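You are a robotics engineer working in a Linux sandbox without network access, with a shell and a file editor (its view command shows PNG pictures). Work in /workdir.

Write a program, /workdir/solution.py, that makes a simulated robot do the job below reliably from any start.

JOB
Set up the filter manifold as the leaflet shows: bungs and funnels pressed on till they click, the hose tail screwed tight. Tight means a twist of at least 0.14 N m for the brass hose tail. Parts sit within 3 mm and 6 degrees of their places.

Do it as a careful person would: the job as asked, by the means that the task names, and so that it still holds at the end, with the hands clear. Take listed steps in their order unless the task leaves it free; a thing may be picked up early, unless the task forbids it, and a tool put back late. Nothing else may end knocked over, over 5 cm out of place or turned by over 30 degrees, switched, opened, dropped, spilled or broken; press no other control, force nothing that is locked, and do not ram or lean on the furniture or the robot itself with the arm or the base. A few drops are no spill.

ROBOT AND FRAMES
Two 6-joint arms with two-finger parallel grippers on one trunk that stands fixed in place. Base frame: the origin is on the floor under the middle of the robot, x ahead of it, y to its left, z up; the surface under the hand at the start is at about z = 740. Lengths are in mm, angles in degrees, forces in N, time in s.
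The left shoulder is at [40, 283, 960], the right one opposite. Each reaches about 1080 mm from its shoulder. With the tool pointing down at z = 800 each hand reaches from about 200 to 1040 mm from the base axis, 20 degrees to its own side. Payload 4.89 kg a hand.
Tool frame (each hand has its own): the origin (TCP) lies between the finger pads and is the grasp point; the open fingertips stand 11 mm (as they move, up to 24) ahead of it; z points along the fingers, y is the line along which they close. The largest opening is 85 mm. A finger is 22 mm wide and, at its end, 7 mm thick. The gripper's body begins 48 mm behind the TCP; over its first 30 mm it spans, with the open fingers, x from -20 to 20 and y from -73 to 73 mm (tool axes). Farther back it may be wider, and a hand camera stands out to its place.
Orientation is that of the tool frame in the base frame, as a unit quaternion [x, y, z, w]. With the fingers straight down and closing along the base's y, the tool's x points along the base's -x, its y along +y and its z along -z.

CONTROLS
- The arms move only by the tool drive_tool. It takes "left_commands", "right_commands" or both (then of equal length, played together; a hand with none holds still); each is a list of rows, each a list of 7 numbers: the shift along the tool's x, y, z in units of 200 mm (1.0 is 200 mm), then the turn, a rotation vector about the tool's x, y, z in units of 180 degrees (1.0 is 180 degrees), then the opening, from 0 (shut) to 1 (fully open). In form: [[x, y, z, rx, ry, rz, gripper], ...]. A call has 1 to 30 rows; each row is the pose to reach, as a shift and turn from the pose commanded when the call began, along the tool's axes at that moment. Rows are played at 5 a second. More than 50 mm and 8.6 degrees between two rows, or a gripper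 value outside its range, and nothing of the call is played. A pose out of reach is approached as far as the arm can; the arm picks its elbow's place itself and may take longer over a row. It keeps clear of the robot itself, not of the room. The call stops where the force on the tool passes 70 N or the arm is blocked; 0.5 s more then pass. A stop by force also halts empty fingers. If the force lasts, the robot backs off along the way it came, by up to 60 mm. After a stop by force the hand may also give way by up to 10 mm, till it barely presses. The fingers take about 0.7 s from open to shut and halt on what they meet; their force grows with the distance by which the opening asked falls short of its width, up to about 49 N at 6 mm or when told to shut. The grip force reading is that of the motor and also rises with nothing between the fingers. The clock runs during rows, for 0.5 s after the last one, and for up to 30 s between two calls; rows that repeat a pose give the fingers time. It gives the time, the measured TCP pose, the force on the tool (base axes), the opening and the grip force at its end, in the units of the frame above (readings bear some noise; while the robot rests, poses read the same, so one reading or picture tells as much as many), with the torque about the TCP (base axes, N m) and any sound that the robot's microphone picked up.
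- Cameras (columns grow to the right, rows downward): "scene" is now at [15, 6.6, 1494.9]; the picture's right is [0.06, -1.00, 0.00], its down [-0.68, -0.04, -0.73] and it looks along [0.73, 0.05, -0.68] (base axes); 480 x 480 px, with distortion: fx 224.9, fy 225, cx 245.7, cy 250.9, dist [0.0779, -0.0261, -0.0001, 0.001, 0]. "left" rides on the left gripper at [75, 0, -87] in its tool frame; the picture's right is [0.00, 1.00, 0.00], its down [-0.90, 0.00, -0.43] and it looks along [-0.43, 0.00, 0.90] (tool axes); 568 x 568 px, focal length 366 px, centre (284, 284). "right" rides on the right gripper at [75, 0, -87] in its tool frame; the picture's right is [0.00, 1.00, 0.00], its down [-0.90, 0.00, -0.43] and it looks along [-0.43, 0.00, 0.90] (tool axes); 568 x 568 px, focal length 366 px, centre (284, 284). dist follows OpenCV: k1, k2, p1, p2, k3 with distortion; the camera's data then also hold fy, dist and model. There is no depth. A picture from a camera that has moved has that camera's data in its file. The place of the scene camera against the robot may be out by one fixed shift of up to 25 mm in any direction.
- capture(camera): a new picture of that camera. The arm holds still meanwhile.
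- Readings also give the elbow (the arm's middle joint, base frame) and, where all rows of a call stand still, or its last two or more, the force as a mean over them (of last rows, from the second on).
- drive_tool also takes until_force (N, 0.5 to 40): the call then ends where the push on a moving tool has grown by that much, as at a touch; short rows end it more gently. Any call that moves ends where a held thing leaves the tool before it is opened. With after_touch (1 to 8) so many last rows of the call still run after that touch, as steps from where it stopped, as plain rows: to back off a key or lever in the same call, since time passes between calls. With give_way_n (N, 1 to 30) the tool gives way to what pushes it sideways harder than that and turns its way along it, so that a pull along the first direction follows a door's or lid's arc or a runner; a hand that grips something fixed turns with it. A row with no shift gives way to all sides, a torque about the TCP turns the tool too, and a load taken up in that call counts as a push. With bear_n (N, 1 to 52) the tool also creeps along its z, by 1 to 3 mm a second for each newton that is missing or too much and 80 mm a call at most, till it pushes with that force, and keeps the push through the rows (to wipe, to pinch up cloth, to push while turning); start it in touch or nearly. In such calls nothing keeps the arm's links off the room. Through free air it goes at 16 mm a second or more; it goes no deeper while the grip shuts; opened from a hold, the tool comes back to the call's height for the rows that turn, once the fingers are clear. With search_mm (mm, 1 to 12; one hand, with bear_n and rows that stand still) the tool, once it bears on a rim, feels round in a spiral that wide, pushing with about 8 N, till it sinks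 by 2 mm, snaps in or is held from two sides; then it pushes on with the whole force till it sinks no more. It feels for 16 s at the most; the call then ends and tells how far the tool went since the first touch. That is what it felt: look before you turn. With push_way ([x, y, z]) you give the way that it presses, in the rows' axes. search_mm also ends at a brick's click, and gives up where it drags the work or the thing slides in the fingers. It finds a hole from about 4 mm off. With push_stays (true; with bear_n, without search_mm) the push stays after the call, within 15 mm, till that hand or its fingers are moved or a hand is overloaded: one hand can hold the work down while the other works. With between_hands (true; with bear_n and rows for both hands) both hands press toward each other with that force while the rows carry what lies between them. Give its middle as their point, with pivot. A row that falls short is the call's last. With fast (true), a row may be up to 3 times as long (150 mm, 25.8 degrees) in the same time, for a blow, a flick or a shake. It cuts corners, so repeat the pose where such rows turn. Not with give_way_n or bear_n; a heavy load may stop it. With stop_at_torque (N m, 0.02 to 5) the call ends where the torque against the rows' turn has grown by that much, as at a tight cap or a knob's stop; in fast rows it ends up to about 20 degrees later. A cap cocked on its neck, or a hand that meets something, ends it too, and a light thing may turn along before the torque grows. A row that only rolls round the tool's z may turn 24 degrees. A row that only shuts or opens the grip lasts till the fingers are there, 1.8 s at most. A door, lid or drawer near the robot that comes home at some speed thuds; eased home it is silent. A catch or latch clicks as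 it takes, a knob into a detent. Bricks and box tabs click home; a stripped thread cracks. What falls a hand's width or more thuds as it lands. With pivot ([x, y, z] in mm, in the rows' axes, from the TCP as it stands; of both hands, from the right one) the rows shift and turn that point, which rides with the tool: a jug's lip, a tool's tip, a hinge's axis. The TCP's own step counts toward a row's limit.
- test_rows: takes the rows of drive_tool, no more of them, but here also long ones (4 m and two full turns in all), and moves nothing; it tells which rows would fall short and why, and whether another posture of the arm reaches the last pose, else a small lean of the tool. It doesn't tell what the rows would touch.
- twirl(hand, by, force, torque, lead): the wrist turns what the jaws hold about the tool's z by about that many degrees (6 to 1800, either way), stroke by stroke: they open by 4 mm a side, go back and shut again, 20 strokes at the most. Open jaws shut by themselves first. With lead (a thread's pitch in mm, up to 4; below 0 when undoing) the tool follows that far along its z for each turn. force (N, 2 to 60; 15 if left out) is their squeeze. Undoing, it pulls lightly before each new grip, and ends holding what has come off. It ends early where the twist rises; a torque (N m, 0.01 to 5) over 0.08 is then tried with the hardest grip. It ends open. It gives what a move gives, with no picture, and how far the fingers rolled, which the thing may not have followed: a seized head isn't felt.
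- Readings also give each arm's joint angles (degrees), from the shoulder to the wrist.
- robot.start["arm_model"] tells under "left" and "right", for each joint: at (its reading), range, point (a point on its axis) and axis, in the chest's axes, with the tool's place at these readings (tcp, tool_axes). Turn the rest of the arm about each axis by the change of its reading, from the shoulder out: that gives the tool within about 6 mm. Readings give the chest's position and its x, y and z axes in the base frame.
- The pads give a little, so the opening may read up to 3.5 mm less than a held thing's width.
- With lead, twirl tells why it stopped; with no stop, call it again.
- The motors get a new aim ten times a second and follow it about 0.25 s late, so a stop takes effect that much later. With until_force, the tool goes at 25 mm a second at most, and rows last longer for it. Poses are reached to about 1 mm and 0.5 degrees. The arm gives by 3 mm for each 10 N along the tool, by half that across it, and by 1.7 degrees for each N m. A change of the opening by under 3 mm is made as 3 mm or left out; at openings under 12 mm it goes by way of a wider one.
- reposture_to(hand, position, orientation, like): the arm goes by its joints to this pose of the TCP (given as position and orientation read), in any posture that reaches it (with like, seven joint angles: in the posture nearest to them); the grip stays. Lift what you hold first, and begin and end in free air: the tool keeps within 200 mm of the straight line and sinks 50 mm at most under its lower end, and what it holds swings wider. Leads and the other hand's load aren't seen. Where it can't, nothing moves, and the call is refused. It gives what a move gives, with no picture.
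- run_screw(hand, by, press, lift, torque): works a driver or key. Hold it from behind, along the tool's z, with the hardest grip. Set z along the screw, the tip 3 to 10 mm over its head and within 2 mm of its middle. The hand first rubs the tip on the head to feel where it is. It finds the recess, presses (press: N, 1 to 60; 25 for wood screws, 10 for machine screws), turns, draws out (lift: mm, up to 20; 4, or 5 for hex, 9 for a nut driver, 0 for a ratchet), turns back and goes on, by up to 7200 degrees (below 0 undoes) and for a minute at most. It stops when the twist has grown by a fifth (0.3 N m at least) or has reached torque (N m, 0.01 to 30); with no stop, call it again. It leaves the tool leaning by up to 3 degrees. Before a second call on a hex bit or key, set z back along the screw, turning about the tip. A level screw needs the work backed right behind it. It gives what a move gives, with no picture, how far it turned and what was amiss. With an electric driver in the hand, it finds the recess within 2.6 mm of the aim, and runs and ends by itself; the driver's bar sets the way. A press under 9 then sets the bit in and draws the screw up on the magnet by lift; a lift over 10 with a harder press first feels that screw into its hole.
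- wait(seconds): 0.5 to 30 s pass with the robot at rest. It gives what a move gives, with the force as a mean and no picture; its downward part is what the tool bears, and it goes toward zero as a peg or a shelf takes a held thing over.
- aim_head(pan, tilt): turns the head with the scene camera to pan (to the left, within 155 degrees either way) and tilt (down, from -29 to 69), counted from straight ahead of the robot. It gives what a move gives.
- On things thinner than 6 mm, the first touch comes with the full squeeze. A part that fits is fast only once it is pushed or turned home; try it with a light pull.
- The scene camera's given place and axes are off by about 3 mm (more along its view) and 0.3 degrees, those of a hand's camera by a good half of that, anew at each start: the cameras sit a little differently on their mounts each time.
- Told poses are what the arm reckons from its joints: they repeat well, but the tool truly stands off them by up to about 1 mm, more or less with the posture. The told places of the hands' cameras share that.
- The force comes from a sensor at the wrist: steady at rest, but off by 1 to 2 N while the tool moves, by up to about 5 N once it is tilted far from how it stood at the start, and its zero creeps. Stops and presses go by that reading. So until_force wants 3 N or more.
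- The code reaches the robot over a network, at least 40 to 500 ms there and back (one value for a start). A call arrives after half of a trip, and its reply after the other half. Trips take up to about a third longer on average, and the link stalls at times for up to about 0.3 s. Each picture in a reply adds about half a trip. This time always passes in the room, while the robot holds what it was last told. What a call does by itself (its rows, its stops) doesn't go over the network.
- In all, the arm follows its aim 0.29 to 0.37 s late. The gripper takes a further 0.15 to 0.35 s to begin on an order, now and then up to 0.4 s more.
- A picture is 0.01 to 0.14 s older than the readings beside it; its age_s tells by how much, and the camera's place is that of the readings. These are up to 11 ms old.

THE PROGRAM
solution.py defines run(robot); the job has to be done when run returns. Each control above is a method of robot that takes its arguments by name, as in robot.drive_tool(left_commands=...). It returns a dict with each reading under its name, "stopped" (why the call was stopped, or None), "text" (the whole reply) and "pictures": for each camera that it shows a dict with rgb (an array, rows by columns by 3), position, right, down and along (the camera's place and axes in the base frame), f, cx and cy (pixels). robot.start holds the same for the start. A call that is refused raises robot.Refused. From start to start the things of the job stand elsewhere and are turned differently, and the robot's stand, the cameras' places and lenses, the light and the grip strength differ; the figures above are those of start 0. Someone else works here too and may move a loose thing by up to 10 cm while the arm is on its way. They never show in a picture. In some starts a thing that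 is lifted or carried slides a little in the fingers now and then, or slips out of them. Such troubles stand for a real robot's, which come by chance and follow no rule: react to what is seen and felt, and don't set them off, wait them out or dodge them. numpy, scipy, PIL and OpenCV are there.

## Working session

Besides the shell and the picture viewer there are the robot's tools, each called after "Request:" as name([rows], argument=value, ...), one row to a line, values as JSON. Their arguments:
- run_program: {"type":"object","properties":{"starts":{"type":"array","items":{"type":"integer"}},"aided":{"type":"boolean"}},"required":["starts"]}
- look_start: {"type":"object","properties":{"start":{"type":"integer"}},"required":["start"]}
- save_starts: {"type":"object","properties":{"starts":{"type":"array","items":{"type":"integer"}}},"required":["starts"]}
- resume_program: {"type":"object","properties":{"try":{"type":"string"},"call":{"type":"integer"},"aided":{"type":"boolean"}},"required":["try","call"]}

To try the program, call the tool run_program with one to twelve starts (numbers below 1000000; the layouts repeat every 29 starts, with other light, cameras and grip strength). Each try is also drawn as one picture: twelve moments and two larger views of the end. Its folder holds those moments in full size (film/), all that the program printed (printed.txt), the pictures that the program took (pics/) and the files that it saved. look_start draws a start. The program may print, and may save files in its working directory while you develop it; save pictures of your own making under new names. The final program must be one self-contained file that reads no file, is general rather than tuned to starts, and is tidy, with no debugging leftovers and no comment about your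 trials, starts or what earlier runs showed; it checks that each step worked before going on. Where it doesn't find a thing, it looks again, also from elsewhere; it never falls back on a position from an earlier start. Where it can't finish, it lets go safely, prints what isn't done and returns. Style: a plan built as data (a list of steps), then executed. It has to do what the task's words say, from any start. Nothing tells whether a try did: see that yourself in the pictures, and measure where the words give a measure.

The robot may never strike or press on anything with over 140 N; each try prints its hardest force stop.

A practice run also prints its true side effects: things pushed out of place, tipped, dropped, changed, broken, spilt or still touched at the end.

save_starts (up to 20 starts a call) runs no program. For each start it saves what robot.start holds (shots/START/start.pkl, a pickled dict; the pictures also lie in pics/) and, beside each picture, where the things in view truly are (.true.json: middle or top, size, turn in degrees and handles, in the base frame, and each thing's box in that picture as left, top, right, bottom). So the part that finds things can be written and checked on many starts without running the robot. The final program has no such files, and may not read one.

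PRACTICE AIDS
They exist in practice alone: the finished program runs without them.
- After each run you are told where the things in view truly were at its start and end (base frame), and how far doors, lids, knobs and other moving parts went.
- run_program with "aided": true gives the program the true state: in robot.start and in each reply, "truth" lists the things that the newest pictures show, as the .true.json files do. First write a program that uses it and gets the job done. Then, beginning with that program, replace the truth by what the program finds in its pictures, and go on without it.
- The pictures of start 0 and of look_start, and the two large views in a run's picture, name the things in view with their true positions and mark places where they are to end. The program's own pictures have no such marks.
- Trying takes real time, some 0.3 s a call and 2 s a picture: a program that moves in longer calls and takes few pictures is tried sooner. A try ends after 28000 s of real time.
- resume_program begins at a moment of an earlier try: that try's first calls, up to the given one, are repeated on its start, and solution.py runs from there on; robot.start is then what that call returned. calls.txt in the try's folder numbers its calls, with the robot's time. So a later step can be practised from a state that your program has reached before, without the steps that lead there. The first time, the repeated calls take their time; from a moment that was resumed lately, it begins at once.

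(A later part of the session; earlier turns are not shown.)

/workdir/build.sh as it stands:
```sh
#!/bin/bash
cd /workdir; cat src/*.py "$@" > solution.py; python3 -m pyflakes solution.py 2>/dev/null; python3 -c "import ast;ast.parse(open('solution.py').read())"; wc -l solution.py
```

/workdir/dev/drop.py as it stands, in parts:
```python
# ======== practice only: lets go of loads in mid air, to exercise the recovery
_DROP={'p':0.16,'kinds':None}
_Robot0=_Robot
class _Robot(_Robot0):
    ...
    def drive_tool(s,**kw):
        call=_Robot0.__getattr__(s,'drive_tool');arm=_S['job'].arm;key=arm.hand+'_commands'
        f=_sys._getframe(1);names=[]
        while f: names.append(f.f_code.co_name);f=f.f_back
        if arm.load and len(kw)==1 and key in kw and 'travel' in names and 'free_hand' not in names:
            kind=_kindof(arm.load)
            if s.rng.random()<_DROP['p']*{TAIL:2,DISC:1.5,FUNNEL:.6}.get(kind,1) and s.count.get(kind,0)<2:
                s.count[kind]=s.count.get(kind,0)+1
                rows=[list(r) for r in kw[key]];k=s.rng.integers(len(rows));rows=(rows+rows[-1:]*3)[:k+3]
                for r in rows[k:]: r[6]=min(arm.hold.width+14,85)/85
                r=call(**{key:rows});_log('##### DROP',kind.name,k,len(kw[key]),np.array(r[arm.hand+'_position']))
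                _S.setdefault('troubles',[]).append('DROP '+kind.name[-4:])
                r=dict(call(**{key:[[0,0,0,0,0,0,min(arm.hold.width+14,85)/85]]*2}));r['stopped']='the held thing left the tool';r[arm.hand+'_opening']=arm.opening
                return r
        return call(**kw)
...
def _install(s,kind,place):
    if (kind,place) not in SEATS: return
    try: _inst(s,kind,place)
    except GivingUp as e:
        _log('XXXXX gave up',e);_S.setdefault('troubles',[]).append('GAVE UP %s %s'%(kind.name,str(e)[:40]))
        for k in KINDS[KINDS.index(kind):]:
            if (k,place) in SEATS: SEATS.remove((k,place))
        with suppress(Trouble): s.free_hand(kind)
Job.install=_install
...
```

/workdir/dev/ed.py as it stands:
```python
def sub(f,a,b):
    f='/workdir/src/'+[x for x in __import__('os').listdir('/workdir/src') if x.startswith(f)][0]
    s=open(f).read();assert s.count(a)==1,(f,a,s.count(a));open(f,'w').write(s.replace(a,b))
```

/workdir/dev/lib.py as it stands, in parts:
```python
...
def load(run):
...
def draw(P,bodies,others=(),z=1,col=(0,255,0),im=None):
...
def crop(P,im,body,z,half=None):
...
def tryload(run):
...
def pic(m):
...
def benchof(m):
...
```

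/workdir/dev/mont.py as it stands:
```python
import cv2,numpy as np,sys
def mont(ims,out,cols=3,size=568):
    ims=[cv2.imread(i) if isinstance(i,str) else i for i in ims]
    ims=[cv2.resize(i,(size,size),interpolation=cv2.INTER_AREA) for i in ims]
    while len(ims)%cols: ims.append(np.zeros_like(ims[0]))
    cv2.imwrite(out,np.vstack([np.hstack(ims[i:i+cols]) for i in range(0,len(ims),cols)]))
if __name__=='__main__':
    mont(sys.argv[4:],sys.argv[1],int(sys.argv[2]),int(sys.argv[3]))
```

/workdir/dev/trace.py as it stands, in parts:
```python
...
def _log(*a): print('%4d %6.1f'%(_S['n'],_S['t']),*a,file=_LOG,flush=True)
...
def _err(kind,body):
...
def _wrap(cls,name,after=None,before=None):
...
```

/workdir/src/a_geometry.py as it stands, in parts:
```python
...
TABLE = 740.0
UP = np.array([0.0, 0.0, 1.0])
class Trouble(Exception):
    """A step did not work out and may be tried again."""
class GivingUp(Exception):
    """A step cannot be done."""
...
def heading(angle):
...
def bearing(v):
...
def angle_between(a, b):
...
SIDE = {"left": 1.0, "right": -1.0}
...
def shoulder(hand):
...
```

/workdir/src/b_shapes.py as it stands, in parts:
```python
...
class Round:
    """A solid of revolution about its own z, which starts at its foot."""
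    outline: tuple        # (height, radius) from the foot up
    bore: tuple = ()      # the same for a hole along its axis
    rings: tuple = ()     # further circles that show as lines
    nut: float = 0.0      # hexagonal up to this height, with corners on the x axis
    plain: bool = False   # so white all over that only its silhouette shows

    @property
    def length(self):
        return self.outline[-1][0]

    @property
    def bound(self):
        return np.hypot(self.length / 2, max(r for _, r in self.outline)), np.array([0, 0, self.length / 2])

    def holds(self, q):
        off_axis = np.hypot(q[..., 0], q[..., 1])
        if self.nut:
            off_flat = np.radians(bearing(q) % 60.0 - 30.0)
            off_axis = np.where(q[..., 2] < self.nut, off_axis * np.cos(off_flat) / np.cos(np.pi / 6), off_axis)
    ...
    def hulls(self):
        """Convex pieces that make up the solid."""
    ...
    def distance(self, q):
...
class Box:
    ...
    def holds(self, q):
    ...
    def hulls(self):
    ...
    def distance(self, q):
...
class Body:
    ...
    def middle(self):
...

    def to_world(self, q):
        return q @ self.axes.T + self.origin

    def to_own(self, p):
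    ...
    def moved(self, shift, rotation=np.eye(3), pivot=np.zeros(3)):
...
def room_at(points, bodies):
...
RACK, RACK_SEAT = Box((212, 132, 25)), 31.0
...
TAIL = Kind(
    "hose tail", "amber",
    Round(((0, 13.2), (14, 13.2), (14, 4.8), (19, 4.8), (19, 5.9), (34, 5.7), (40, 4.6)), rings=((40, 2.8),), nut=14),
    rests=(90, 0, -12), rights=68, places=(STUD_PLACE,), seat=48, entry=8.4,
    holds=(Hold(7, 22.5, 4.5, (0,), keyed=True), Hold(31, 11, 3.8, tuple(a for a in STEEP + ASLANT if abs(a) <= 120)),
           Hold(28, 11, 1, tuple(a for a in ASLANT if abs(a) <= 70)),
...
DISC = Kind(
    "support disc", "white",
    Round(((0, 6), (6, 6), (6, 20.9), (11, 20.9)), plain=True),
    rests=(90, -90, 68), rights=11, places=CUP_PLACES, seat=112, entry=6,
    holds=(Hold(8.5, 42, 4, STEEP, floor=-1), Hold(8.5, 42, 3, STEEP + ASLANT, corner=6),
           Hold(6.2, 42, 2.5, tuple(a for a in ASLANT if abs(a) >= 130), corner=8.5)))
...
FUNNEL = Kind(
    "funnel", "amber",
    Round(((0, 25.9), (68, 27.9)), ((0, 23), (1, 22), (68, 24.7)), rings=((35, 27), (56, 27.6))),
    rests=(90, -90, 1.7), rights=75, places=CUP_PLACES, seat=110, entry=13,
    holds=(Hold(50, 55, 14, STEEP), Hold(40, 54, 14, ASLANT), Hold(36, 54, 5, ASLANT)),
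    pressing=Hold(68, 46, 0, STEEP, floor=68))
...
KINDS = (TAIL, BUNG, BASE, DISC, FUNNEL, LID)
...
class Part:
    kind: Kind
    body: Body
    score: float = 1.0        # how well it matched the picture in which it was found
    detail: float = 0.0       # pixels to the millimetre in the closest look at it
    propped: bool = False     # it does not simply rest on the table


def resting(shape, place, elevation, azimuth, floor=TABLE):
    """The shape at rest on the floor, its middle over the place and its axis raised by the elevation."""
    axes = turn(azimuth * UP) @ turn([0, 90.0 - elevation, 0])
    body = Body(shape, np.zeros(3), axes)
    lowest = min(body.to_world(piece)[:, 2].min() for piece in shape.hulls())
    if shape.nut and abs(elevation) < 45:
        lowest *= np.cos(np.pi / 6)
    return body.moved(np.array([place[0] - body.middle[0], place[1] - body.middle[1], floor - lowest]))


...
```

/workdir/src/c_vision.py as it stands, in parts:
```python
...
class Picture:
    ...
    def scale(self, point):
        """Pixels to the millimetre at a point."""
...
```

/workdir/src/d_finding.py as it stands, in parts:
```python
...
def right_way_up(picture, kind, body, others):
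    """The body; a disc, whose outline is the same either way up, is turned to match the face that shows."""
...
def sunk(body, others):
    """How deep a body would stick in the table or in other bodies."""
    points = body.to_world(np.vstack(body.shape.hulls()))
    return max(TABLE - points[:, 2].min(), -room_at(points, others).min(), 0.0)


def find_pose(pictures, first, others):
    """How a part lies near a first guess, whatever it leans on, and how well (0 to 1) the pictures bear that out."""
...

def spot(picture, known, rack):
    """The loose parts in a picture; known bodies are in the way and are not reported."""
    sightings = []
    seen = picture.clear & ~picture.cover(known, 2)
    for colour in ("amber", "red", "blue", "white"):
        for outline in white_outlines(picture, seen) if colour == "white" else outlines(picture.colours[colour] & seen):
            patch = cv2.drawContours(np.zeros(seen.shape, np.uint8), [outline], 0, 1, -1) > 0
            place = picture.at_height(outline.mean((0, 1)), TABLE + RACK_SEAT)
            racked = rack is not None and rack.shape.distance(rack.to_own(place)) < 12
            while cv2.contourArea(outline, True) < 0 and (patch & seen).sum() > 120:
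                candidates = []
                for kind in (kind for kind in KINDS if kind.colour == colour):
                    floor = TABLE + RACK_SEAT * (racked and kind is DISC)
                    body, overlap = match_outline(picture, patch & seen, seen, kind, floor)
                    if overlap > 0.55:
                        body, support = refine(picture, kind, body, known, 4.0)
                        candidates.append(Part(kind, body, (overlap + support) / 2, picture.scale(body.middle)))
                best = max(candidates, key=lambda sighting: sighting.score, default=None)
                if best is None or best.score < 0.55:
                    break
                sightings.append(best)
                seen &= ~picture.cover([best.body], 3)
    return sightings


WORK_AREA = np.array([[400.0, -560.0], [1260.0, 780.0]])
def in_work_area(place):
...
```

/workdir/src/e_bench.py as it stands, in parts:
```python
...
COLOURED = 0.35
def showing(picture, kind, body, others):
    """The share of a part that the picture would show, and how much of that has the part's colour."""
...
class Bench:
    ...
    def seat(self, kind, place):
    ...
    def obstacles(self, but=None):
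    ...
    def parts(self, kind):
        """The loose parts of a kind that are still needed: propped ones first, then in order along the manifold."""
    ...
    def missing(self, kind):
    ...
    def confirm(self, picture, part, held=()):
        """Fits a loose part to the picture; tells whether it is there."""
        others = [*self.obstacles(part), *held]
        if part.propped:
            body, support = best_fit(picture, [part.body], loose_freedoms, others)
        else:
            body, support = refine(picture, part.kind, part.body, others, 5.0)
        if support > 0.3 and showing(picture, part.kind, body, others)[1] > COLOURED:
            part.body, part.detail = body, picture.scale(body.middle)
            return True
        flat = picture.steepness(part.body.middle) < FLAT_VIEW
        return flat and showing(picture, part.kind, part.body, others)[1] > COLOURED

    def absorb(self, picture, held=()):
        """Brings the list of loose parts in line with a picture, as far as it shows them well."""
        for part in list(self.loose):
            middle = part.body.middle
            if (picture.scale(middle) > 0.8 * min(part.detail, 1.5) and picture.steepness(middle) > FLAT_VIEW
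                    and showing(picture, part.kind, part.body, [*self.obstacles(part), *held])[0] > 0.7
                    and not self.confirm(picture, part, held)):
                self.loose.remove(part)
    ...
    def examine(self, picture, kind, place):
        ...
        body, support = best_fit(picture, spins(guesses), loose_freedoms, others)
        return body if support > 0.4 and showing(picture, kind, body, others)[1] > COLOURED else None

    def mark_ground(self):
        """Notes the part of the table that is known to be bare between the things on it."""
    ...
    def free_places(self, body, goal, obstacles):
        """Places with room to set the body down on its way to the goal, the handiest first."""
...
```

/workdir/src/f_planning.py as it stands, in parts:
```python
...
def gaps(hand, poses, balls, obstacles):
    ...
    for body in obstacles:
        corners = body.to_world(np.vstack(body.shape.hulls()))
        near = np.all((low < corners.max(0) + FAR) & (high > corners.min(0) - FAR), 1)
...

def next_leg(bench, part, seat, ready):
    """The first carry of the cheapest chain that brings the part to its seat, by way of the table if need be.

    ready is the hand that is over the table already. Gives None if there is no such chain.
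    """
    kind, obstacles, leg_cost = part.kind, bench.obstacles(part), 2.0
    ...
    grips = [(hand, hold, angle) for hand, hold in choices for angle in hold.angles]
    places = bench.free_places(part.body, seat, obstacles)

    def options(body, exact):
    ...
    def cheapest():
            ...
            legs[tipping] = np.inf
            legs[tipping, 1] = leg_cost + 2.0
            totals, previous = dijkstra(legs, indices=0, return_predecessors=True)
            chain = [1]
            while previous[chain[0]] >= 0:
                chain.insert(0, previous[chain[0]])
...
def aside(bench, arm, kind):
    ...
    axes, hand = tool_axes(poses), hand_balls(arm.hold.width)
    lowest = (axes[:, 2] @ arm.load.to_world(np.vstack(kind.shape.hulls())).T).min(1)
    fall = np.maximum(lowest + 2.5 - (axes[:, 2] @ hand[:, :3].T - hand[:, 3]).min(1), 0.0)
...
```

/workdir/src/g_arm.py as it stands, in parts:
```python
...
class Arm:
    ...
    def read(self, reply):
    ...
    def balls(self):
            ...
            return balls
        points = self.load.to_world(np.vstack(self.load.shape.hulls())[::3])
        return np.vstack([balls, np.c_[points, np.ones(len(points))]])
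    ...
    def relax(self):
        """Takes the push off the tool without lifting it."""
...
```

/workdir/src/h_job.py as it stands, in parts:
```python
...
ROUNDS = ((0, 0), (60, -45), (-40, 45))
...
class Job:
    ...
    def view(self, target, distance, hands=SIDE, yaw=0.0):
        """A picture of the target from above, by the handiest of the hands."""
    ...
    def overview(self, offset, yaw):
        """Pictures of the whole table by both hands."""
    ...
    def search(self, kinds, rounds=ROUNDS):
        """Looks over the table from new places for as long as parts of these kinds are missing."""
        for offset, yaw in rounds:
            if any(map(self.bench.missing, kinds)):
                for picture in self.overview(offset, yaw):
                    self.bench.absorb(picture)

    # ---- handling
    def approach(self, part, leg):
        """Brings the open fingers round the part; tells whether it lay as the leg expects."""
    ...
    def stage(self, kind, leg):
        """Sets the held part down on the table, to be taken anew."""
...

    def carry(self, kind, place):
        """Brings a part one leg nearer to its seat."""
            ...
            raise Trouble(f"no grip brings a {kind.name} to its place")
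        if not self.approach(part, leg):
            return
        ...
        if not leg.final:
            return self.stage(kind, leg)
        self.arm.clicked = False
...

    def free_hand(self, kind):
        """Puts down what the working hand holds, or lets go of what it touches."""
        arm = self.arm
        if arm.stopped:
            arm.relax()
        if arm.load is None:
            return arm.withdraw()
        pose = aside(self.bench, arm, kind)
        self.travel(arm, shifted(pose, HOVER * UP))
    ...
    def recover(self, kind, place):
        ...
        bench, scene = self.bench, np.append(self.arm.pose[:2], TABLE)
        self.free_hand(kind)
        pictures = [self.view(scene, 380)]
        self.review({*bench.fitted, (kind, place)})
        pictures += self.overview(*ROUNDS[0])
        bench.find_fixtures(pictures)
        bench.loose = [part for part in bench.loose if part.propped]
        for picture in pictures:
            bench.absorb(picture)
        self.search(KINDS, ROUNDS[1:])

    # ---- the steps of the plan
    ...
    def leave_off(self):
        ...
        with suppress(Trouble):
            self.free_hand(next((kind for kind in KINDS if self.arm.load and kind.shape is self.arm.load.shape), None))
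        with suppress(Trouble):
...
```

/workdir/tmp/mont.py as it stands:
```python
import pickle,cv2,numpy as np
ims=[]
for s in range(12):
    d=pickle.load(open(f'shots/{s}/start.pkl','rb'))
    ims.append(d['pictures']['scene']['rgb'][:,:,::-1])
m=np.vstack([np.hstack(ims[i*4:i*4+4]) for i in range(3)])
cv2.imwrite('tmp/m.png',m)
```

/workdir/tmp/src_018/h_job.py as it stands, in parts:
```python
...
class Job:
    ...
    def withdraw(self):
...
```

View /workdir/tmp/m.png

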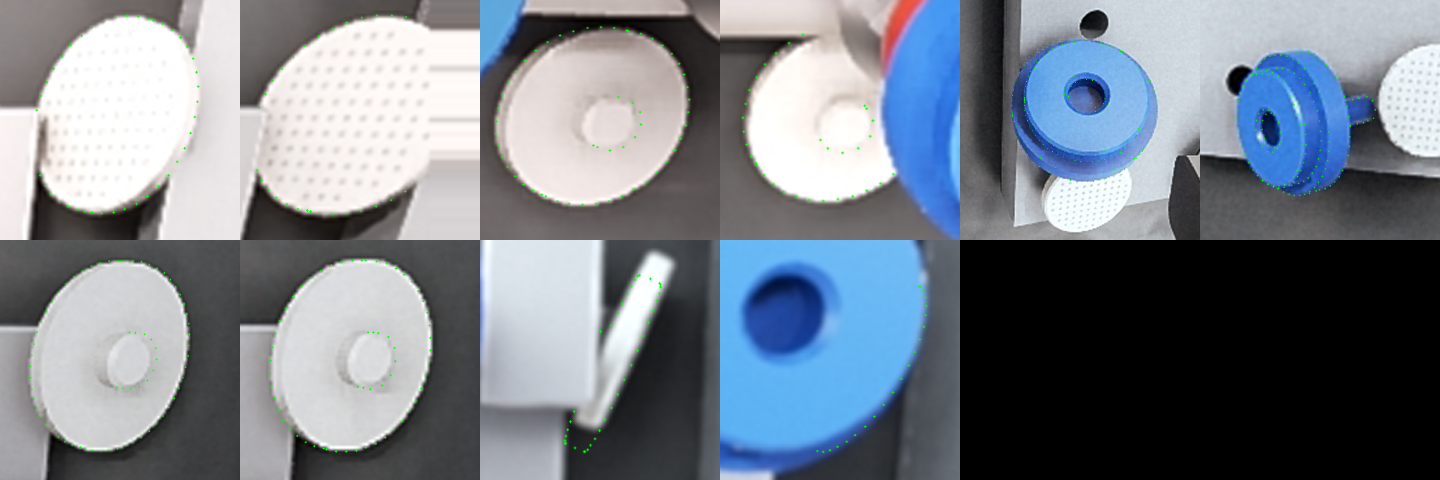

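```bash
cd /workdir/dev && python3 - <<'E'
from ed import sub
sub('b','''    propped: bool = False     # it does not simply rest on the table
''','''    propped: bool = False     # it does not simply rest on the table
    doubtful: bool = False    # how it lies has to be studied before it is taken
''')
sub('b','''    def to_world(self, q):''','''    @property
    def corners(self):
        return self.to_world(np.vstack(self.shape.hulls()))

    def to_world(self, q):''')
sub('d','''    points = body.to_world(np.vstack(body.shape.hulls()))
    return max(TABLE - points[:, 2].min(), -room_at(points, others).min(), 0.0)
''','''    points = body.corners
    depths = [-other.shape.distance(other.to_own(points)) * other.shape.holds(other.to_own(points)) for other in others]
    return np.max([TABLE - points[:, 2], *depths])
''')
sub('f','corners = body.to_world(np.vstack(body.shape.hulls()))','corners = body.corners')
sub('f','arm.load.to_world(np.vstack(kind.shape.hulls())).T','arm.load.corners.T')
sub('g','self.load.to_world(np.vstack(self.load.shape.hulls())[::3])','self.load.corners[::3]')
sub('b','lowest = min(body.to_world(piece)[:, 2].min() for piece in shape.hulls())','lowest = body.corners[:, 2].min()')
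sub('d','''def spot(picture, known, rack):
    """The loose parts in a picture; known bodies are in the way and are not reported."""''','''def spot(picture, known, rack, least=0.55):
    """The loose parts that match a picture at least that well; known bodies are in the way and are not reported."""''')
sub('d','if overlap > 0.55:','if overlap > least:')
sub('d','best.score < 0.55:','best.score < least:')
# bench
sub('e','''        if support > 0.3 and showing(picture, part.kind, body, others)[1] > COLOURED:
            part.body, part.detail = body, picture.scale(body.middle)
            return True
''','''        if support > 0.3 and showing(picture, part.kind, body, others)[1] > COLOURED:
            part.body, part.detail = right_way_up(picture, part.kind, body, others), picture.scale(body.middle)
            if part.body is not body:
                part.propped = part.doubtful = True
            return True
''')
sub('e','''    def absorb(self, picture, held=()):''','''    def settle(self, pictures, part):
        """Takes note of how a part lies that may lean on something, or that it is not there."""
        kind, others = part.kind, self.obstacles(part)
        rating, body = find_pose(pictures, part.body, others)
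        for picture in pictures:
            body = right_way_up(picture, kind, body, others)
        if rating < 0.25 or max(showing(picture, kind, body, others)[1] for picture in pictures) < COLOURED:
            return self.loose.remove(part)
        rests = [resting(kind.shape, body.middle, elevation, bearing(body.axis)) for elevation in kind.rests]
        rests += [resting(kind.shape, body.middle, 90, 0, TABLE + RACK_SEAT)] * (kind is DISC)
        rests = [rest for rest in rests if abs(rest.middle - body.middle)[2] < 2.5 and angle_between(rest.axis, body.axis) < 7]
        part.body, part.propped, part.doubtful = [*rests, body][0], not rests, False
        part.score, part.detail = max(part.score, rating + 0.4), pictures[0].scale(body.middle)

    def neighbours(self, part, reach):
        """The other loose parts within reach of this one, the nearest first."""
        room = {other: room_at(part.body.corners, [other.body]).min() for other in self.loose if other is not part}
        return sorted((other for other in room if room[other] < reach), key=room.get)

    def covered(self, part):
        """Whether another loose part would be lifted with this one."""
        others = [other.body for other in self.neighbours(part, 10)]
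        return any(sunk(part.body.moved(lift * UP), others) > 1 for lift in range(9, 46, 3))

    def absorb(self, picture, held=()):''')
sub('e','''        return body if support > 0.4 and showing(picture, kind, body, others)[1] > COLOURED else None
''','''        there = support > 0.4 and showing(picture, kind, body, others)[1] > COLOURED
        return right_way_up(picture, kind, body, others) if there else None
''')
# planner
sub('f','def next_leg(bench, part, seat, ready):','def next_leg(bench, part, seat, ready, blocked=None):')
sub('f','''    ready is the hand that is over the table already. Gives None if there is no such chain.
''','''    ready is the hand that is over the table already. With blocked, a part that this one is in the way of, the
    carry ends on the table away from that. Gives None if there is no such chain.
''')
sub('f','''    places = bench.free_places(part.body, seat, obstacles)
''','''    places = [place for place in bench.free_places(part.body, seat, obstacles)
              if not blocked or np.linalg.norm(place - blocked.body.middle) > 160]
''')
sub('f','''            legs[tipping, 1] = leg_cost + 2.0
''','''            legs[tipping, 1] = leg_cost + 2.0
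            if blocked:
                legs[0, 1] = np.inf
''')
# job
sub('h','''        """Looks over the table from new places for as long as parts of these kinds are missing."""
        for offset, yaw in rounds:
            if any(map(self.bench.missing, kinds)):
                for picture in self.overview(offset, yaw):
                    self.bench.absorb(picture)
''','''        """Looks over the table from new places for as long as parts of these kinds are missing; gives the pictures."""
        pictures = []
        for offset, yaw in rounds:
            if any(map(self.bench.missing, kinds)):
                for picture in self.overview(offset, yaw):
                    self.bench.absorb(picture)
                    pictures.append(picture)
        return pictures

    def study(self, part):
        """Looks at a part closely from three sides."""
        self.bench.settle([self.view(part.body.middle + 55 * heading(way), 230) for way in (60, 180, 300)], part)

    def hunt(self, kind):
        """Searches the table for a lost part, and then studies whatever looks a little like it."""
        bench, pictures, studied = self.bench, self.search([kind]), []
        hints = [hint for picture in pictures for hint in spot(picture, bench.obstacles(), bench.rack, 0.25)
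                 if hint.kind.colour == kind.colour] if bench.missing(kind) else []
        for hint in sorted(hints, key=lambda hint: -hint.score):
            place = hint.body.middle
            if not bench.parts(kind) and len(studied) < 4 and all(np.linalg.norm(place - p) > 35 for p in studied):
                studied.append(place)
                bench.loose.append(Part(kind, resting(kind.shape, place, 90, 0), hint.score))
                self.study(bench.loose[-1])
''')
s=open('/workdir/src/h_job.py').read()
a=s.index('    def carry(self');b=s.index('        if not self.approach(part, leg):')
s=s[:a]+'''    def choose(self, kind, place):
        """The part to take next, and its leg: one of this kind, or else one that is in the way of it."""
        bench = self.bench
        for part in bench.parts(kind):
            if part.doubtful:
                self.study(part)
        if not bench.parts(kind):
            self.hunt(kind)
        if not bench.parts(kind):
            raise GivingUp(f"no {kind.name} is to be seen")
        for part in bench.parts(kind):
            leg = not bench.covered(part) and next_leg(bench, part, bench.seat(kind, place), self.arm.hand)
            if leg:
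                return part, leg
        for blocked in bench.parts(kind):
            for part in bench.neighbours(blocked, 90):
                leg = next_leg(bench, part, bench.seat(part.kind, part.kind.places[-1]), self.arm.hand, blocked)
                if leg:
                    blocked.doubtful = True
                    return part, leg
        raise Trouble(f"no grip brings a {kind.name} to its place")

    def carry(self, kind, place):
        """Brings a part one leg nearer to its seat."""
        bench = self.bench
        part, leg = self.choose(kind, place)
'''+s[b:]
open('/workdir/src/h_job.py','w').write(s)
sub('h','return self.stage(kind, leg)','return self.stage(part.kind, leg)')
sub('h','''    def free_hand(self, kind):
        """Puts down what the working hand holds, or lets go of what it touches."""
        arm = self.arm
        if arm.stopped:
            arm.relax()
        if arm.load is None:
            return arm.withdraw()
''','''    def free_hand(self):
        """Puts down what the working hand holds, or lets go of what it touches."""
        arm = self.arm
        if arm.stopped:
            arm.relax()
        if arm.load is None:
            return arm.withdraw()
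        kind = next(kind for kind in KINDS if kind.shape is arm.load.shape)
''')
sub('h','''        self.free_hand(kind)
        pictures = [self.view(scene, 380)]
''','''        self.free_hand()
        pictures, stale = [self.view(scene, 380)], list(bench.loose)
''')
sub('h','''        bench.loose = [part for part in bench.loose if part.propped]
        for picture in pictures:
            bench.absorb(picture)
        self.search(KINDS, ROUNDS[1:])
''','''        bench.loose = [part for part in bench.loose if part not in stale]
        for picture in pictures:
            bench.absorb(picture)
        self.search(KINDS, ROUNDS[1:])
        for part in bench.loose:
            if part.kind is kind and not part.propped:
                part.doubtful = room_at(part.body.corners, bench.obstacles(part)).min() < 25
''')
sub('h','''            self.free_hand(next((kind for kind in KINDS if self.arm.load and kind.shape is self.arm.load.shape), None))''','''            self.free_hand()''')
E
sed -i 's/s.free_hand(kind)/s.free_hand()/' drop.py
cat >> trace.py <<'E'
_wrap(Bench,'settle',lambda r,s,pics,part:_log('      settle',part.kind.name,part in s.loose,part.body.middle,'propped',part.propped,'score %.2f'%part.score,_err(part.kind,part.body)))
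_wrap(Job,'hunt',None,lambda s,k:_log('+++ hunt',k.name))
E
cat > t39.py <<'E'
from lib import *
M=tryload('021_start81');B=benchof(M[50]);B.mark_ground()
print([(p.kind.name,p.body.middle.round()) for p in B.loose if p.kind in(TAIL,FUNNEL)])
H=[]
for i in range(15,60):
    if 'overview' in M[i]['who']:
        H+=[(i,h) for h in spot(pic(M[i]),B.obstacles(),B.rack,.25)]
        if i>42: break
for i,h in sorted(H,key=lambda t:-t[1].score)[:25]: print(i,h.kind.name,h.body.middle.round(),'%.2f'%h.score)
part=Part(TAIL,resting(TAIL.shape,[635,-100],90,0),.4);B.loose.append(part)
B.settle([pic(M[i]) for i in (14,15,16)],part);print(part in B.loose,part.body.middle,part.body.axis,part.score,part.propped,B.covered(part))
for o in B.neighbours(part,90):
    l=next_leg(B,o,B.seat(o.kind,o.kind.places[-1]),'right',part);print(o.kind.name,l and (l.pick,l.put,l.goal.axis))
E
time python3 t39.py
```

```text
[('funnel', array([ 741., -286.,  767.])), ('funnel', array([ 674., -190.,  767.])), ('funnel', array([664., -43., 767.]))]
19 support disc [1259. -216.  747.] 0.63
43 lid [1255. -223.  753.] 0.62
21 hose tail [638. -88. 760.] 0.58
24 hose tail [638. -90. 760.] 0.58
39 support disc [1237. -314.  747.] 0.58
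37 hose tail [637. -86. 760.] 0.55
32 hose tail [639. -88. 760.] 0.52
31 hose tail [638. -86. 760.] 0.51
30 support disc [1252. -478.  746.] 0.48
22 support disc [1025. -476.  747.] 0.48
17 support disc [999. 571. 746.] 0.46
29 hose tail [639. -87. 760.] 0.46
26 support disc [1006.  573.  747.] 0.46
18 support disc [1003.  570.  746.] 0.46
34 support disc [1005.  570.  746.] 0.45
37 lid [ 973. -472.  755.] 0.44
40 hose tail [638. -89. 760.] 0.44
22 support disc [1252. -477.  747.] 0.44
41 lid [994. 576. 755.] 0.43
27 support disc [569. 235. 747.] 0.40
22 support disc [1053. -507.  747.] 0.36
30 support disc [ 572. -256.  747.] 0.35
35 support disc [1217.  -76.  747.] 0.34
31 support disc [597.  12. 747.] 0.31
17 support disc [593. 402. 746.] 0.28
False [ 635. -100.  760.] [0. 0. 1.] 0.4 False False
funnel (array([668.45, -32.86, 778.61,  64.45, -16.52, -34.55]), array([ 773.02, -173.79,  785.55,  -80.  ,    8.68,  -49.24]), array([0., 0., 1.]))
funnel (array([ 669.83, -180.6 ,  771.6 ,  104.08,   19.66,  -34.1 ]), array([ 795.79, -183.47,  783.76,  -20.  ,   46.98,  -17.1 ]), array([0., 0., 1.]))
real	0m20.745s
user	0m30.608s
sys	0m0.291s
```

```bash
cd /workdir/dev && python3 - <<'E'
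from ed import sub
sub('d','''def in_work_area(place):
    return np.all((place[:2] > WORK_AREA[0]) & (place[:2] < WORK_AREA[1]))
''','''def in_work_area(place):
    inside = np.all((place[:2] > WORK_AREA[0]) & (place[:2] < WORK_AREA[1]))
    return inside and min(np.linalg.norm((place - shoulder(hand))[:2]) for hand in SIDE) < 1140
''')
sub('h','part.doubtful = room_at(part.body.corners, bench.obstacles(part)).min() < 25','part.doubtful = part.score < 0.68 or room_at(part.body.corners, bench.obstacles(part)).min() < 25')
E
cat > t39.py <<'E'
from lib import *
M=tryload('021_start81');B=benchof(M[50]);B.mark_ground()
part=Part(TAIL,resting(TAIL.shape,[638,-88],90,0),.4);B.loose.append(part)
Ps=[pic(M[i]) for i in (15,21,24)];O=B.obstacles(part)
r,b=find_pose(Ps,part.body,O);print(r,b.middle,b.axis,[showing(P,TAIL,b,O) for P in Ps],[P.scale(b.middle) for P in Ps])
B.settle(Ps,part);print(part in B.loose,part.body.middle,part.body.axis,part.score,part.propped,B.covered(part))
mont([cv2.resize(crop(P,draw(P,[b],O,z=5),b,5,200),(300,300)) for P in Ps],'/workdir/tmp/m.png',3,300)
E
time python3 t39.py; grep -h "^ *[0-9]* *[0-9.]* survey" ../runs/02[01]*/log.txt | head -1 | cut -c1-100; grep -h "survey" ../runs/020_start58/log.txt | tail -2 | cut -c1-200; grep -n "PLAN" trace.py
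```

```text
0.14455008449007276 [641.43 -80.64 751.47] [ 0.35  0.93 -0.09] [(np.float64(0.5384615384615384), np.float64(1.0)), (np.float64(1.0), np.float64(0.9807692307692307)), (np.float64(0.5384615384615384), np.float64(1.0))] [np.float64(1.0206346346428954), np.float64(0.9007503122109551), np.float64(0.9006260718568222)]
False [638. -88. 760.] [0. 0. 1.] 0.4 False False
  29   56.8    l PICTURE 12 view<survey
  31   60.4    l PICTURE 13 view<survey
real	0m20.567s
user	0m38.716s
sys	0m0.130s
```

View /workdir/tmp/m.png

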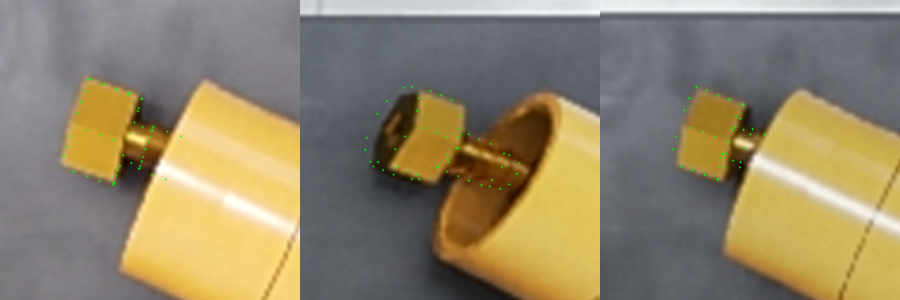

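```bash
cd /workdir/dev && python3 - <<'E'
from ed import sub
sub('e','''        if rating < 0.25 or max(showing(picture, kind, body, others)[1] for picture in pictures) < COLOURED:
''','''        coloured = max(showing(picture, kind, body, others)[1] for picture in pictures)
        if rating < (0.25 if kind.colour == "white" else 0.1) or coloured < COLOURED:
''')
E
sed -i "s/_DROP={'p':0.16,'kinds':None}/_DROP={'p':0.16};MOST_TROUBLES=4/; s/{TAIL:2,DISC:1.5,FUNNEL:.6}/{TAIL:1.5,DISC:2.5,FUNNEL:.6,BUNG:.7}/" drop.py; cd .. && ./build.sh dev/trace.py dev/drop.py
```

```text
2086 solution.py
```

Request:
run_program(starts=[81,86,91,92,93,94,95,96], aided=true)

```text
start 81: the program ran to its end; ended at 1613 s after 869 calls; force stops 0; side effects: none; picture: runs/022_start81/film.png
truly, at the start (base frame, mm): steel manifold middle [848.0, 178.0, 779.0], turned -89.0 degrees; blue filter base middle [731.0, 59.0, 765.0], turned -146.0 degrees; white support disc middle [776.0, 500.0, 776.0], turned -72.0 degrees; funnel lid middle [973.0, -67.0, 753.0], turned 156.0 degrees; blue filter base middle [1002.0, 158.0, 765.0], turned -150.0 degrees; white support disc middle [848.0, 523.0, 776.0], turned -72.0 degrees; funnel lid middle [868.0, -118.0, 753.0], turned 150.0 degrees; blue filter base middle [988.0, 252.0, 765.0], turned -80.0 degrees; white support disc middle [919.0, 546.0, 776.0], turned -72.0 degrees; funnel lid middle [887.0, -294.0, 753.0], turned -122.0 degrees; red bung middle [740.0, 288.0, 753.0], turned -153.0 degrees; amber funnel middle [741.0, -287.0, 767.0], turned -169.0 degrees; red bung middle [737.0, 203.0, 753.0], turned 59.0 degrees; amber funnel middle [753.0, -61.0, 767.0], turned -147.0 degrees; red bung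 middle [652.0, 29.0, 753.0], turned -157.0 degrees; amber funnel middle [673.0, -190.0, 767.0], turned -72.0 degrees
truly, at the end (base frame, mm): steel manifold middle [849.0, 178.0, 779.0], turned -89.0 degrees; blue filter base middle [850.0, 91.0, 833.0], turned 170.0 degrees; funnel lid middle [846.0, 301.0, 924.0], turned 177.0 degrees; blue filter base middle [848.0, 196.0, 833.0], turned -129.0 degrees; funnel lid middle [848.0, 196.0, 924.0], turned 171.0 degrees; funnel lid middle [851.0, 91.0, 924.0], turned -94.0 degrees; amber funnel middle [850.0, 91.0, 884.0], turned -126.0 degrees; red bung middle [848.0, 195.0, 819.0], turned 62.0 degrees; amber funnel middle [845.0, 301.0, 884.0], turned -130.0 degrees; red bung middle [850.0, 90.0, 819.0], turned -143.0 degrees; amber funnel middle [848.0, 196.0, 884.0], turned 51.0 degrees; brass hose tail middle [852.0, 11.0, 808.0], turned 61.0 degrees
The filter manifold is set up.
calls 869 pics 313 real 2036 cpu 265 ['DROP base', 'DROP base', 'DROP disc', 'DROP disc', '494:the support disc cannot be set down as p', '661:the funnel is not where it was', 'DROP lid', 'DROP lid']

start 86: the program ran to its end; ended at 1722 s after 922 calls; force stops 0; side effects: none; picture: runs/022_start86/film.png
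truly, at the start (base frame, mm): steel manifold middle [856.0, 158.0, 779.0], turned -90.0 degrees; blue filter base middle [683.0, 246.0, 765.0], turned 62.0 degrees; white support disc middle [682.0, 519.0, 776.0], turned -95.0 degrees; funnel lid middle [685.0, -217.0, 753.0], turned 130.0 degrees; blue filter base middle [820.0, 616.0, 765.0], turned 62.0 degrees; white support disc middle [757.0, 511.0, 776.0], turned -95.0 degrees; funnel lid middle [922.0, -255.0, 753.0], turned -91.0 degrees; blue filter base middle [950.0, 435.0, 765.0], turned -132.0 degrees; white support disc middle [832.0, 504.0, 776.0], turned -95.0 degrees; funnel lid middle [713.0, -87.0, 753.0], turned 142.0 degrees; red bung middle [995.0, 277.0, 753.0], turned -30.0 degrees; amber funnel middle [1018.0, -63.0, 767.0], turned -158.0 degrees; red bung middle [656.0, 36.0, 753.0], turned 161.0 degrees; amber funnel middle [659.0, 113.0, 767.0], turned -138.0 degrees; red bung middle [986.0, 96.0, 753.0], turned 46.0 degrees; amber funnel middle [863.0, -101.0, 767.0], turned -62.0 degrees
truly, at the end (base frame, mm): 
The filter manifold is set up.
calls 922 pics 344 real 2147 cpu 297 ['DROP base', 'DROP disc', 'DROP disc', '458:the support disc cannot be set down as p', '503:the support disc cannot be set down as p', '548:the support disc cannot be set down as p', '593:the support disc cannot be set down as p', '638:the support disc cannot be set down as p', 'GAVE UP support disc the support disc cannot be set down as p', '719:the funnel is not where it was', 'DROP lid', 'DROP lid']

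start 91: the program ran to its end; ended at 1703 s after 852 calls; force stops 0; side effects: none; picture: runs/022_start91/film.png
truly, at the start (base frame, mm): steel manifold middle [700.0, 122.0, 779.0], turned -90.0 degrees; blue filter base middle [502.0, 315.0, 765.0], turned -108.0 degrees; white support disc middle [615.0, 445.0, 776.0], turned -90.0 degrees; funnel lid middle [753.0, -300.0, 753.0], turned -93.0 degrees; blue filter base middle [612.0, 567.0, 765.0], turned -89.0 degrees; white support disc middle [690.0, 445.0, 776.0], turned -90.0 degrees; funnel lid middle [980.0, -206.0, 753.0], turned 90.0 degrees; blue filter base middle [778.0, 546.0, 765.0], turned -112.0 degrees; white support disc middle [765.0, 445.0, 776.0], turned -90.0 degrees; funnel lid middle [853.0, 84.0, 753.0], turned 32.0 degrees; red bung middle [575.0, 301.0, 753.0], turned 7.0 degrees; amber funnel middle [591.0, -276.0, 767.0], turned -22.0 degrees; red bung middle [810.0, 167.0, 753.0], turned 112.0 degrees; amber funnel middle [760.0, -135.0, 767.0], turned -70.0 degrees; red bung middle [845.0, 290.0, 753.0], turned 65.0 degrees; amber funnel middle [583.0, 225.0, 767.0], turned -165.0 degrees
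truly, at the end (base frame, mm): steel manifold middle [699.0, 122.0, 779.0], turned -90.0 degrees; blue filter base middle [699.0, 139.0, 833.0], turned -129.0 degrees; funnel lid middle [699.0, 35.0, 924.0], turned -63.0 degrees; funnel lid middle [700.0, 140.0, 924.0], turned 110.0 degrees; blue filter base middle [698.0, 35.0, 833.0], turned -124.0 degrees; funnel lid middle [700.0, 244.0, 924.0], turned 41.0 degrees; amber funnel middle [698.0, 35.0, 884.0], turned 29.0 degrees; amber funnel middle [699.0, 139.0, 884.0], turned -172.0 degrees; amber funnel middle [700.0, 245.0, 884.0], turned 170.0 degrees; brass hose tail middle [698.0, -45.0, 808.0], turned 180.0 degrees
The filter manifold is set up.
calls 852 pics 325 real 2076 cpu 289 ['DROP base', 'DROP disc', 'DROP disc', '460:the support disc cannot be set down as p', '564:the support disc cannot be set down as p', '608:the support disc cannot be set down as p']

start 92: the program ran to its end; ended at 2227 s after 1019 calls; force stops 0; side effects: man funnel2 on the floor; picture: runs/022_start92/film.png
truly, at the start (base frame, mm): steel manifold middle [732.0, 26.0, 779.0], turned -89.0 degrees; blue filter base middle [725.0, 472.0, 765.0], turned 138.0 degrees; white support disc middle [665.0, 345.0, 776.0], turned -90.0 degrees; funnel lid middle [676.0, -368.0, 753.0], turned 4.0 degrees; blue filter base middle [579.0, 313.0, 765.0], turned -174.0 degrees; white support disc middle [740.0, 345.0, 776.0], turned -90.0 degrees; funnel lid middle [871.0, -182.0, 753.0], turned -74.0 degrees; blue filter base middle [857.0, 38.0, 765.0], turned -111.0 degrees; white support disc middle [815.0, 345.0, 776.0], turned -90.0 degrees; funnel lid middle [859.0, -82.0, 753.0], turned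 -151.0 degrees; red bung middle [531.0, 88.0, 753.0], turned -119.0 degrees; amber funnel middle [574.0, -288.0, 767.0], turned 90.0 degrees; red bung middle [585.0, 162.0, 753.0], turned 61.0 degrees; amber funnel middle [999.0, -322.0, 767.0], turned 91.0 degrees; red bung middle [628.0, 25.0, 753.0], turned -103.0 degrees; amber funnel middle [556.0, -157.0, 767.0], turned 55.0 degrees
truly, at the end (base frame, mm): steel manifold middle [731.0, 26.0, 779.0], turned -89.0 degrees; funnel lid middle [676.0, -368.0, 753.0], turned 4.0 degrees; funnel lid middle [731.0, 44.0, 924.0], turned -62.0 degrees; blue filter base middle [733.0, -62.0, 833.0], turned -102.0 degrees; white support disc middle [733.0, -62.0, 858.0], turned 137.0 degrees; funnel lid middle [730.0, 149.0, 924.0], turned -120.0 degrees; amber funnel middle [729.0, 149.0, 884.0], turned -139.0 degrees; amber funnel middle [731.0, 44.0, 884.0], turned -170.0 degrees; brass hose tail middle [734.0, -141.0, 808.0], turned -119.0 degrees
The filter manifold is set up.
calls 1019 pics 395 real 2477 cpu 394 ['DROP tail', 'DROP tail', 'DROP base', 'DROP disc', '513:the support disc cannot be set down as p', 'DROP disc', '830:the cameras cannot get a view of a place', 'GAVE UP funnel no funnel is to be seen']

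start 93: the program ran to its end; ended at 1043 s after 545 calls; force stops 0; side effects: none; picture: runs/022_start93/film.png
truly, at the start (base frame, mm): steel manifold middle [750.0, 122.0, 779.0], turned -90.0 degrees; blue filter base middle [724.0, 524.0, 765.0], turned -69.0 degrees; white support disc middle [665.0, 445.0, 776.0], turned -90.0 degrees; funnel lid middle [621.0, -236.0, 753.0], turned -88.0 degrees; blue filter base middle [582.0, 255.0, 765.0], turned 167.0 degrees; white support disc middle [740.0, 445.0, 776.0], turned -90.0 degrees; funnel lid middle [731.0, -142.0, 753.0], turned -49.0 degrees; blue filter base middle [896.0, 256.0, 765.0], turned -27.0 degrees; white support disc middle [815.0, 445.0, 776.0], turned -90.0 degrees; funnel lid middle [910.0, -8.0, 753.0], turned 27.0 degrees; red bung middle [566.0, 378.0, 753.0], turned 66.0 degrees; amber funnel middle [613.0, -142.0, 767.0], turned -161.0 degrees; red bung middle [600.0, 39.0, 753.0], turned 91.0 degrees; amber funnel middle [826.0, -154.0, 774.0], turned -115.0 degrees; red bung middle [545.0, 59.0, 753.0], turned -177.0 degrees; amber funnel middle [784.0, -327.0, 767.0], turned 86.0 degrees
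truly, at the end (base frame, mm): steel manifold middle [750.0, 122.0, 779.0], turned -90.0 degrees; blue filter base middle [750.0, 245.0, 833.0], turned -118.0 degrees; funnel lid middle [750.0, 35.0, 924.0], turned -68.0 degrees; funnel lid middle [750.0, 140.0, 924.0], turned -28.0 degrees; blue filter base middle [750.0, 140.0, 833.0], turned -127.0 degrees; funnel lid middle [750.0, 245.0, 924.0], turned 77.0 degrees; red bung middle [750.0, 245.0, 819.0], turned 56.0 degrees; amber funnel middle [750.0, 245.0, 884.0], turned -130.0 degrees; amber funnel middle [750.0, 140.0, 884.0], turned -85.0 degrees; amber funnel middle [749.0, 35.0, 884.0], turned -150.0 degrees; brass hose tail middle [750.0, -45.0, 808.0], turned -180.0 degrees
The filter manifold is set up.
calls 545 pics 193 real 1355 cpu 163 ['37:the hose tail is not between the fingers', 'DROP base', 'DROP disc', 'DROP disc']

start 94: the program ran to its end; ended at 1502 s after 801 calls; force stops 0; side effects: none; picture: runs/022_start94/film.png
truly, at the start (base frame, mm): steel manifold middle [854.0, 117.0, 779.0], turned -90.0 degrees; blue filter base middle [679.0, 283.0, 765.0], turned -151.0 degrees; white support disc middle [840.0, 453.0, 776.0], turned -102.0 degrees; funnel lid middle [850.0, -207.0, 753.0], turned -155.0 degrees; blue filter base middle [685.0, 436.0, 765.0], turned -113.0 degrees; white support disc middle [913.0, 438.0, 776.0], turned -102.0 degrees; funnel lid middle [740.0, -31.0, 753.0], turned 163.0 degrees; blue filter base middle [755.0, 531.0, 765.0], turned -177.0 degrees; white support disc middle [987.0, 423.0, 776.0], turned -102.0 degrees; funnel lid middle [745.0, -134.0, 753.0], turned 65.0 degrees; red bung middle [687.0, 189.0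, 753.0], turned 30.0 degrees; amber funnel middle [687.0, 65.0, 767.0], turned -163.0 degrees; red bung middle [1002.0, 154.0, 753.0], turned -37.0 degrees; amber funnel middle [981.0, -139.0, 767.0], turned 41.0 degrees; red bung middle [747.0, 207.0, 753.0], turned -9.0 degrees; amber funnel middle [786.0, -331.0, 767.0], turned -164.0 degrees
truly, at the end (base frame, mm): steel manifold middle [853.0, 117.0, 779.0], turned -90.0 degrees; blue filter base middle [853.0, 134.0, 833.0], turned 0.0 degrees; funnel lid middle [854.0, 31.0, 924.0], turned -135.0 degrees; blue filter base middle [853.0, 240.0, 833.0], turned -149.0 degrees; funnel lid middle [853.0, 240.0, 924.0], turned -177.0 degrees; blue filter base middle [854.0, 30.0, 833.0], turned 35.0 degrees; funnel lid middle [854.0, 134.0, 924.0], turned 85.0 degrees; amber funnel middle [853.0, 240.0, 884.0], turned 18.0 degrees; amber funnel middle [853.0, 134.0, 884.0], turned -56.0 degrees; red bung middle [853.0, 240.0, 819.0], turned 1.0 degrees; amber funnel middle [854.0, 30.0, 884.0], turned -139.0 degrees; brass hose tail middle [854.0, -50.0, 808.0], turned 120.0 degrees
The filter manifold is set up.
calls 801 pics 292 real 1950 cpu 270 ['36:the hose tail is not between the fingers', 'DROP tail', 'DROP tail', 'DROP base', 'DROP disc', 'DROP disc', '501:the support disc is not between the fing', 'DROP nnel', 'DROP nnel']

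start 95: the program ran to its end; ended at 1537 s after 825 calls; force stops 0; side effects: none; picture: runs/022_start95/film.png
truly, at the start (base frame, mm): steel manifold middle [750.0, 72.0, 779.0], turned -90.0 degrees; blue filter base middle [559.0, 287.0, 765.0], turned 124.0 degrees; white support disc middle [667.0, 393.0, 776.0], turned -89.0 degrees; funnel lid middle [844.0, -299.0, 753.0], turned 96.0 degrees; blue filter base middle [879.0, 141.0, 765.0], turned 35.0 degrees; white support disc middle [742.0, 394.0, 776.0], turned -89.0 degrees; funnel lid middle [626.0, -209.0, 753.0], turned -117.0 degrees; blue filter base middle [852.0, 520.0, 765.0], turned 163.0 degrees; white support disc middle [817.0, 394.0, 776.0], turned -89.0 degrees; funnel lid middle [894.0, -133.0, 753.0], turned -85.0 degrees; red bung middle [552.0, 367.0, 753.0], turned -148.0 degrees; amber funnel middle [589.0, -302.0, 767.0], turned -80.0 degrees; red bung middle [606.0, 30.0, 753.0], turned 54.0 degrees; amber funnel middle [617.0, -96.0, 767.0], turned -64.0 degrees; red bung middle [567.0, 124.0, 753.0], turned 147.0 degrees; amber funnel middle [763.0, -170.0, 767.0], turned 127.0 degrees
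truly, at the end (base frame, mm): steel manifold middle [750.0, 72.0, 779.0], turned -90.0 degrees; blue filter base middle [750.0, 90.0, 833.0], turned 104.0 degrees; funnel lid middle [751.0, -15.0, 924.0], turned 81.0 degrees; blue filter base middle [750.0, -15.0, 833.0], turned 25.0 degrees; funnel lid middle [751.0, 90.0, 924.0], turned -97.0 degrees; blue filter base middle [750.0, 195.0, 833.0], turned -97.0 degrees; funnel lid middle [750.0, 195.0, 924.0], turned -55.0 degrees; red bung middle [750.0, 195.0, 819.0], turned 153.0 degrees; amber funnel middle [750.0, -15.0, 884.0], turned -160.0 degrees; red bung middle [750.0, -15.0, 819.0], turned 54.0 degrees; amber funnel middle [750.0, 195.0, 884.0], turned -154.0 degrees; red bung middle [750.0, 90.0, 819.0], turned 145.0 degrees; amber funnel middle [750.0, 90.0, 884.0], turned -151.0 degrees; brass hose tail middle [750.0, -95.0, 808.0], turned 0.0 degrees
The filter manifold is set up.
calls 825 pics 297 real 1976 cpu 266 ['DROP base', 'DROP disc', '360:the support disc cannot be set down as p', 'DROP disc', '507:the support disc is not where it was', 'DROP nnel', 'DROP lid']

start 96: the program ran to its end; ended at 1675 s after 903 calls; force stops 0; side effects: man disc0 on the floor; picture: runs/022_start96/film.png
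truly, at the start (base frame, mm): steel manifold middle [744.0, 70.0, 779.0], turned -92.0 degrees; blue filter base middle [870.0, 146.0, 765.0], turned 29.0 degrees; white support disc middle [657.0, 405.0, 776.0], turned -87.0 degrees; funnel lid middle [560.0, -71.0, 753.0], turned -15.0 degrees; blue filter base middle [915.0, 444.0, 765.0], turned 14.0 degrees; white support disc middle [732.0, 408.0, 776.0], turned -87.0 degrees; funnel lid middle [759.0, -190.0, 753.0], turned -6.0 degrees; blue filter base middle [555.0, 200.0, 765.0], turned -154.0 degrees; white support disc middle [807.0, 412.0, 776.0], turned -87.0 degrees; funnel lid middle [855.0, -277.0, 753.0], turned 59.0 degrees; red bung middle [580.0, 309.0, 753.0], turned -175.0 degrees; amber funnel middle [619.0, -198.0, 767.0], turned -28.0 degrees; red bung middle [609.0, 122.0, 753.0], turned -138.0 degrees; amber funnel middle [872.0, 48.0, 767.0], turned 169.0 degrees; red bung middle [638.0, -31.0, 753.0], turned 109.0 degrees; amber funnel middle [878.0, -104.0, 767.0], turned -102.0 degrees
truly, at the end (base frame, mm): steel manifold middle [744.0, 70.0, 779.0], turned -92.0 degrees; blue filter base middle [741.0, -17.0, 833.0], turned 17.0 degrees; white support disc middle [259.0, -78.0, 5.0], turned -106.0 degrees; funnel lid middle [748.0, 193.0, 924.0], turned 11.0 degrees; funnel lid middle [745.0, 87.0, 924.0], turned 23.0 degrees; funnel lid middle [855.0, -277.0, 753.0], turned 59.0 degrees; amber funnel middle [619.0, -198.0, 767.0], turned -28.0 degrees; amber funnel middle [748.0, 193.0, 884.0], turned 167.0 degrees; amber funnel middle [745.0, 88.0, 884.0], turned -78.0 degrees; brass hose tail middle [738.0, -97.0, 808.0], turned 58.0 degrees
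The filter manifold is set up.
calls 903 pics 353 real 2015 cpu 281 ['35:the hose tail is not between the fingers', 'DROP bung', 'DROP disc', 'DROP disc', '445:no grip brings a support disc to its pla', '493:no grip brings a support disc to its pla', '595:no grip brings a support disc to its pla', '685:no grip brings a support disc to its pla', 'GAVE UP support disc no grip brings a support disc to its pla', 'DROP nnel']
```

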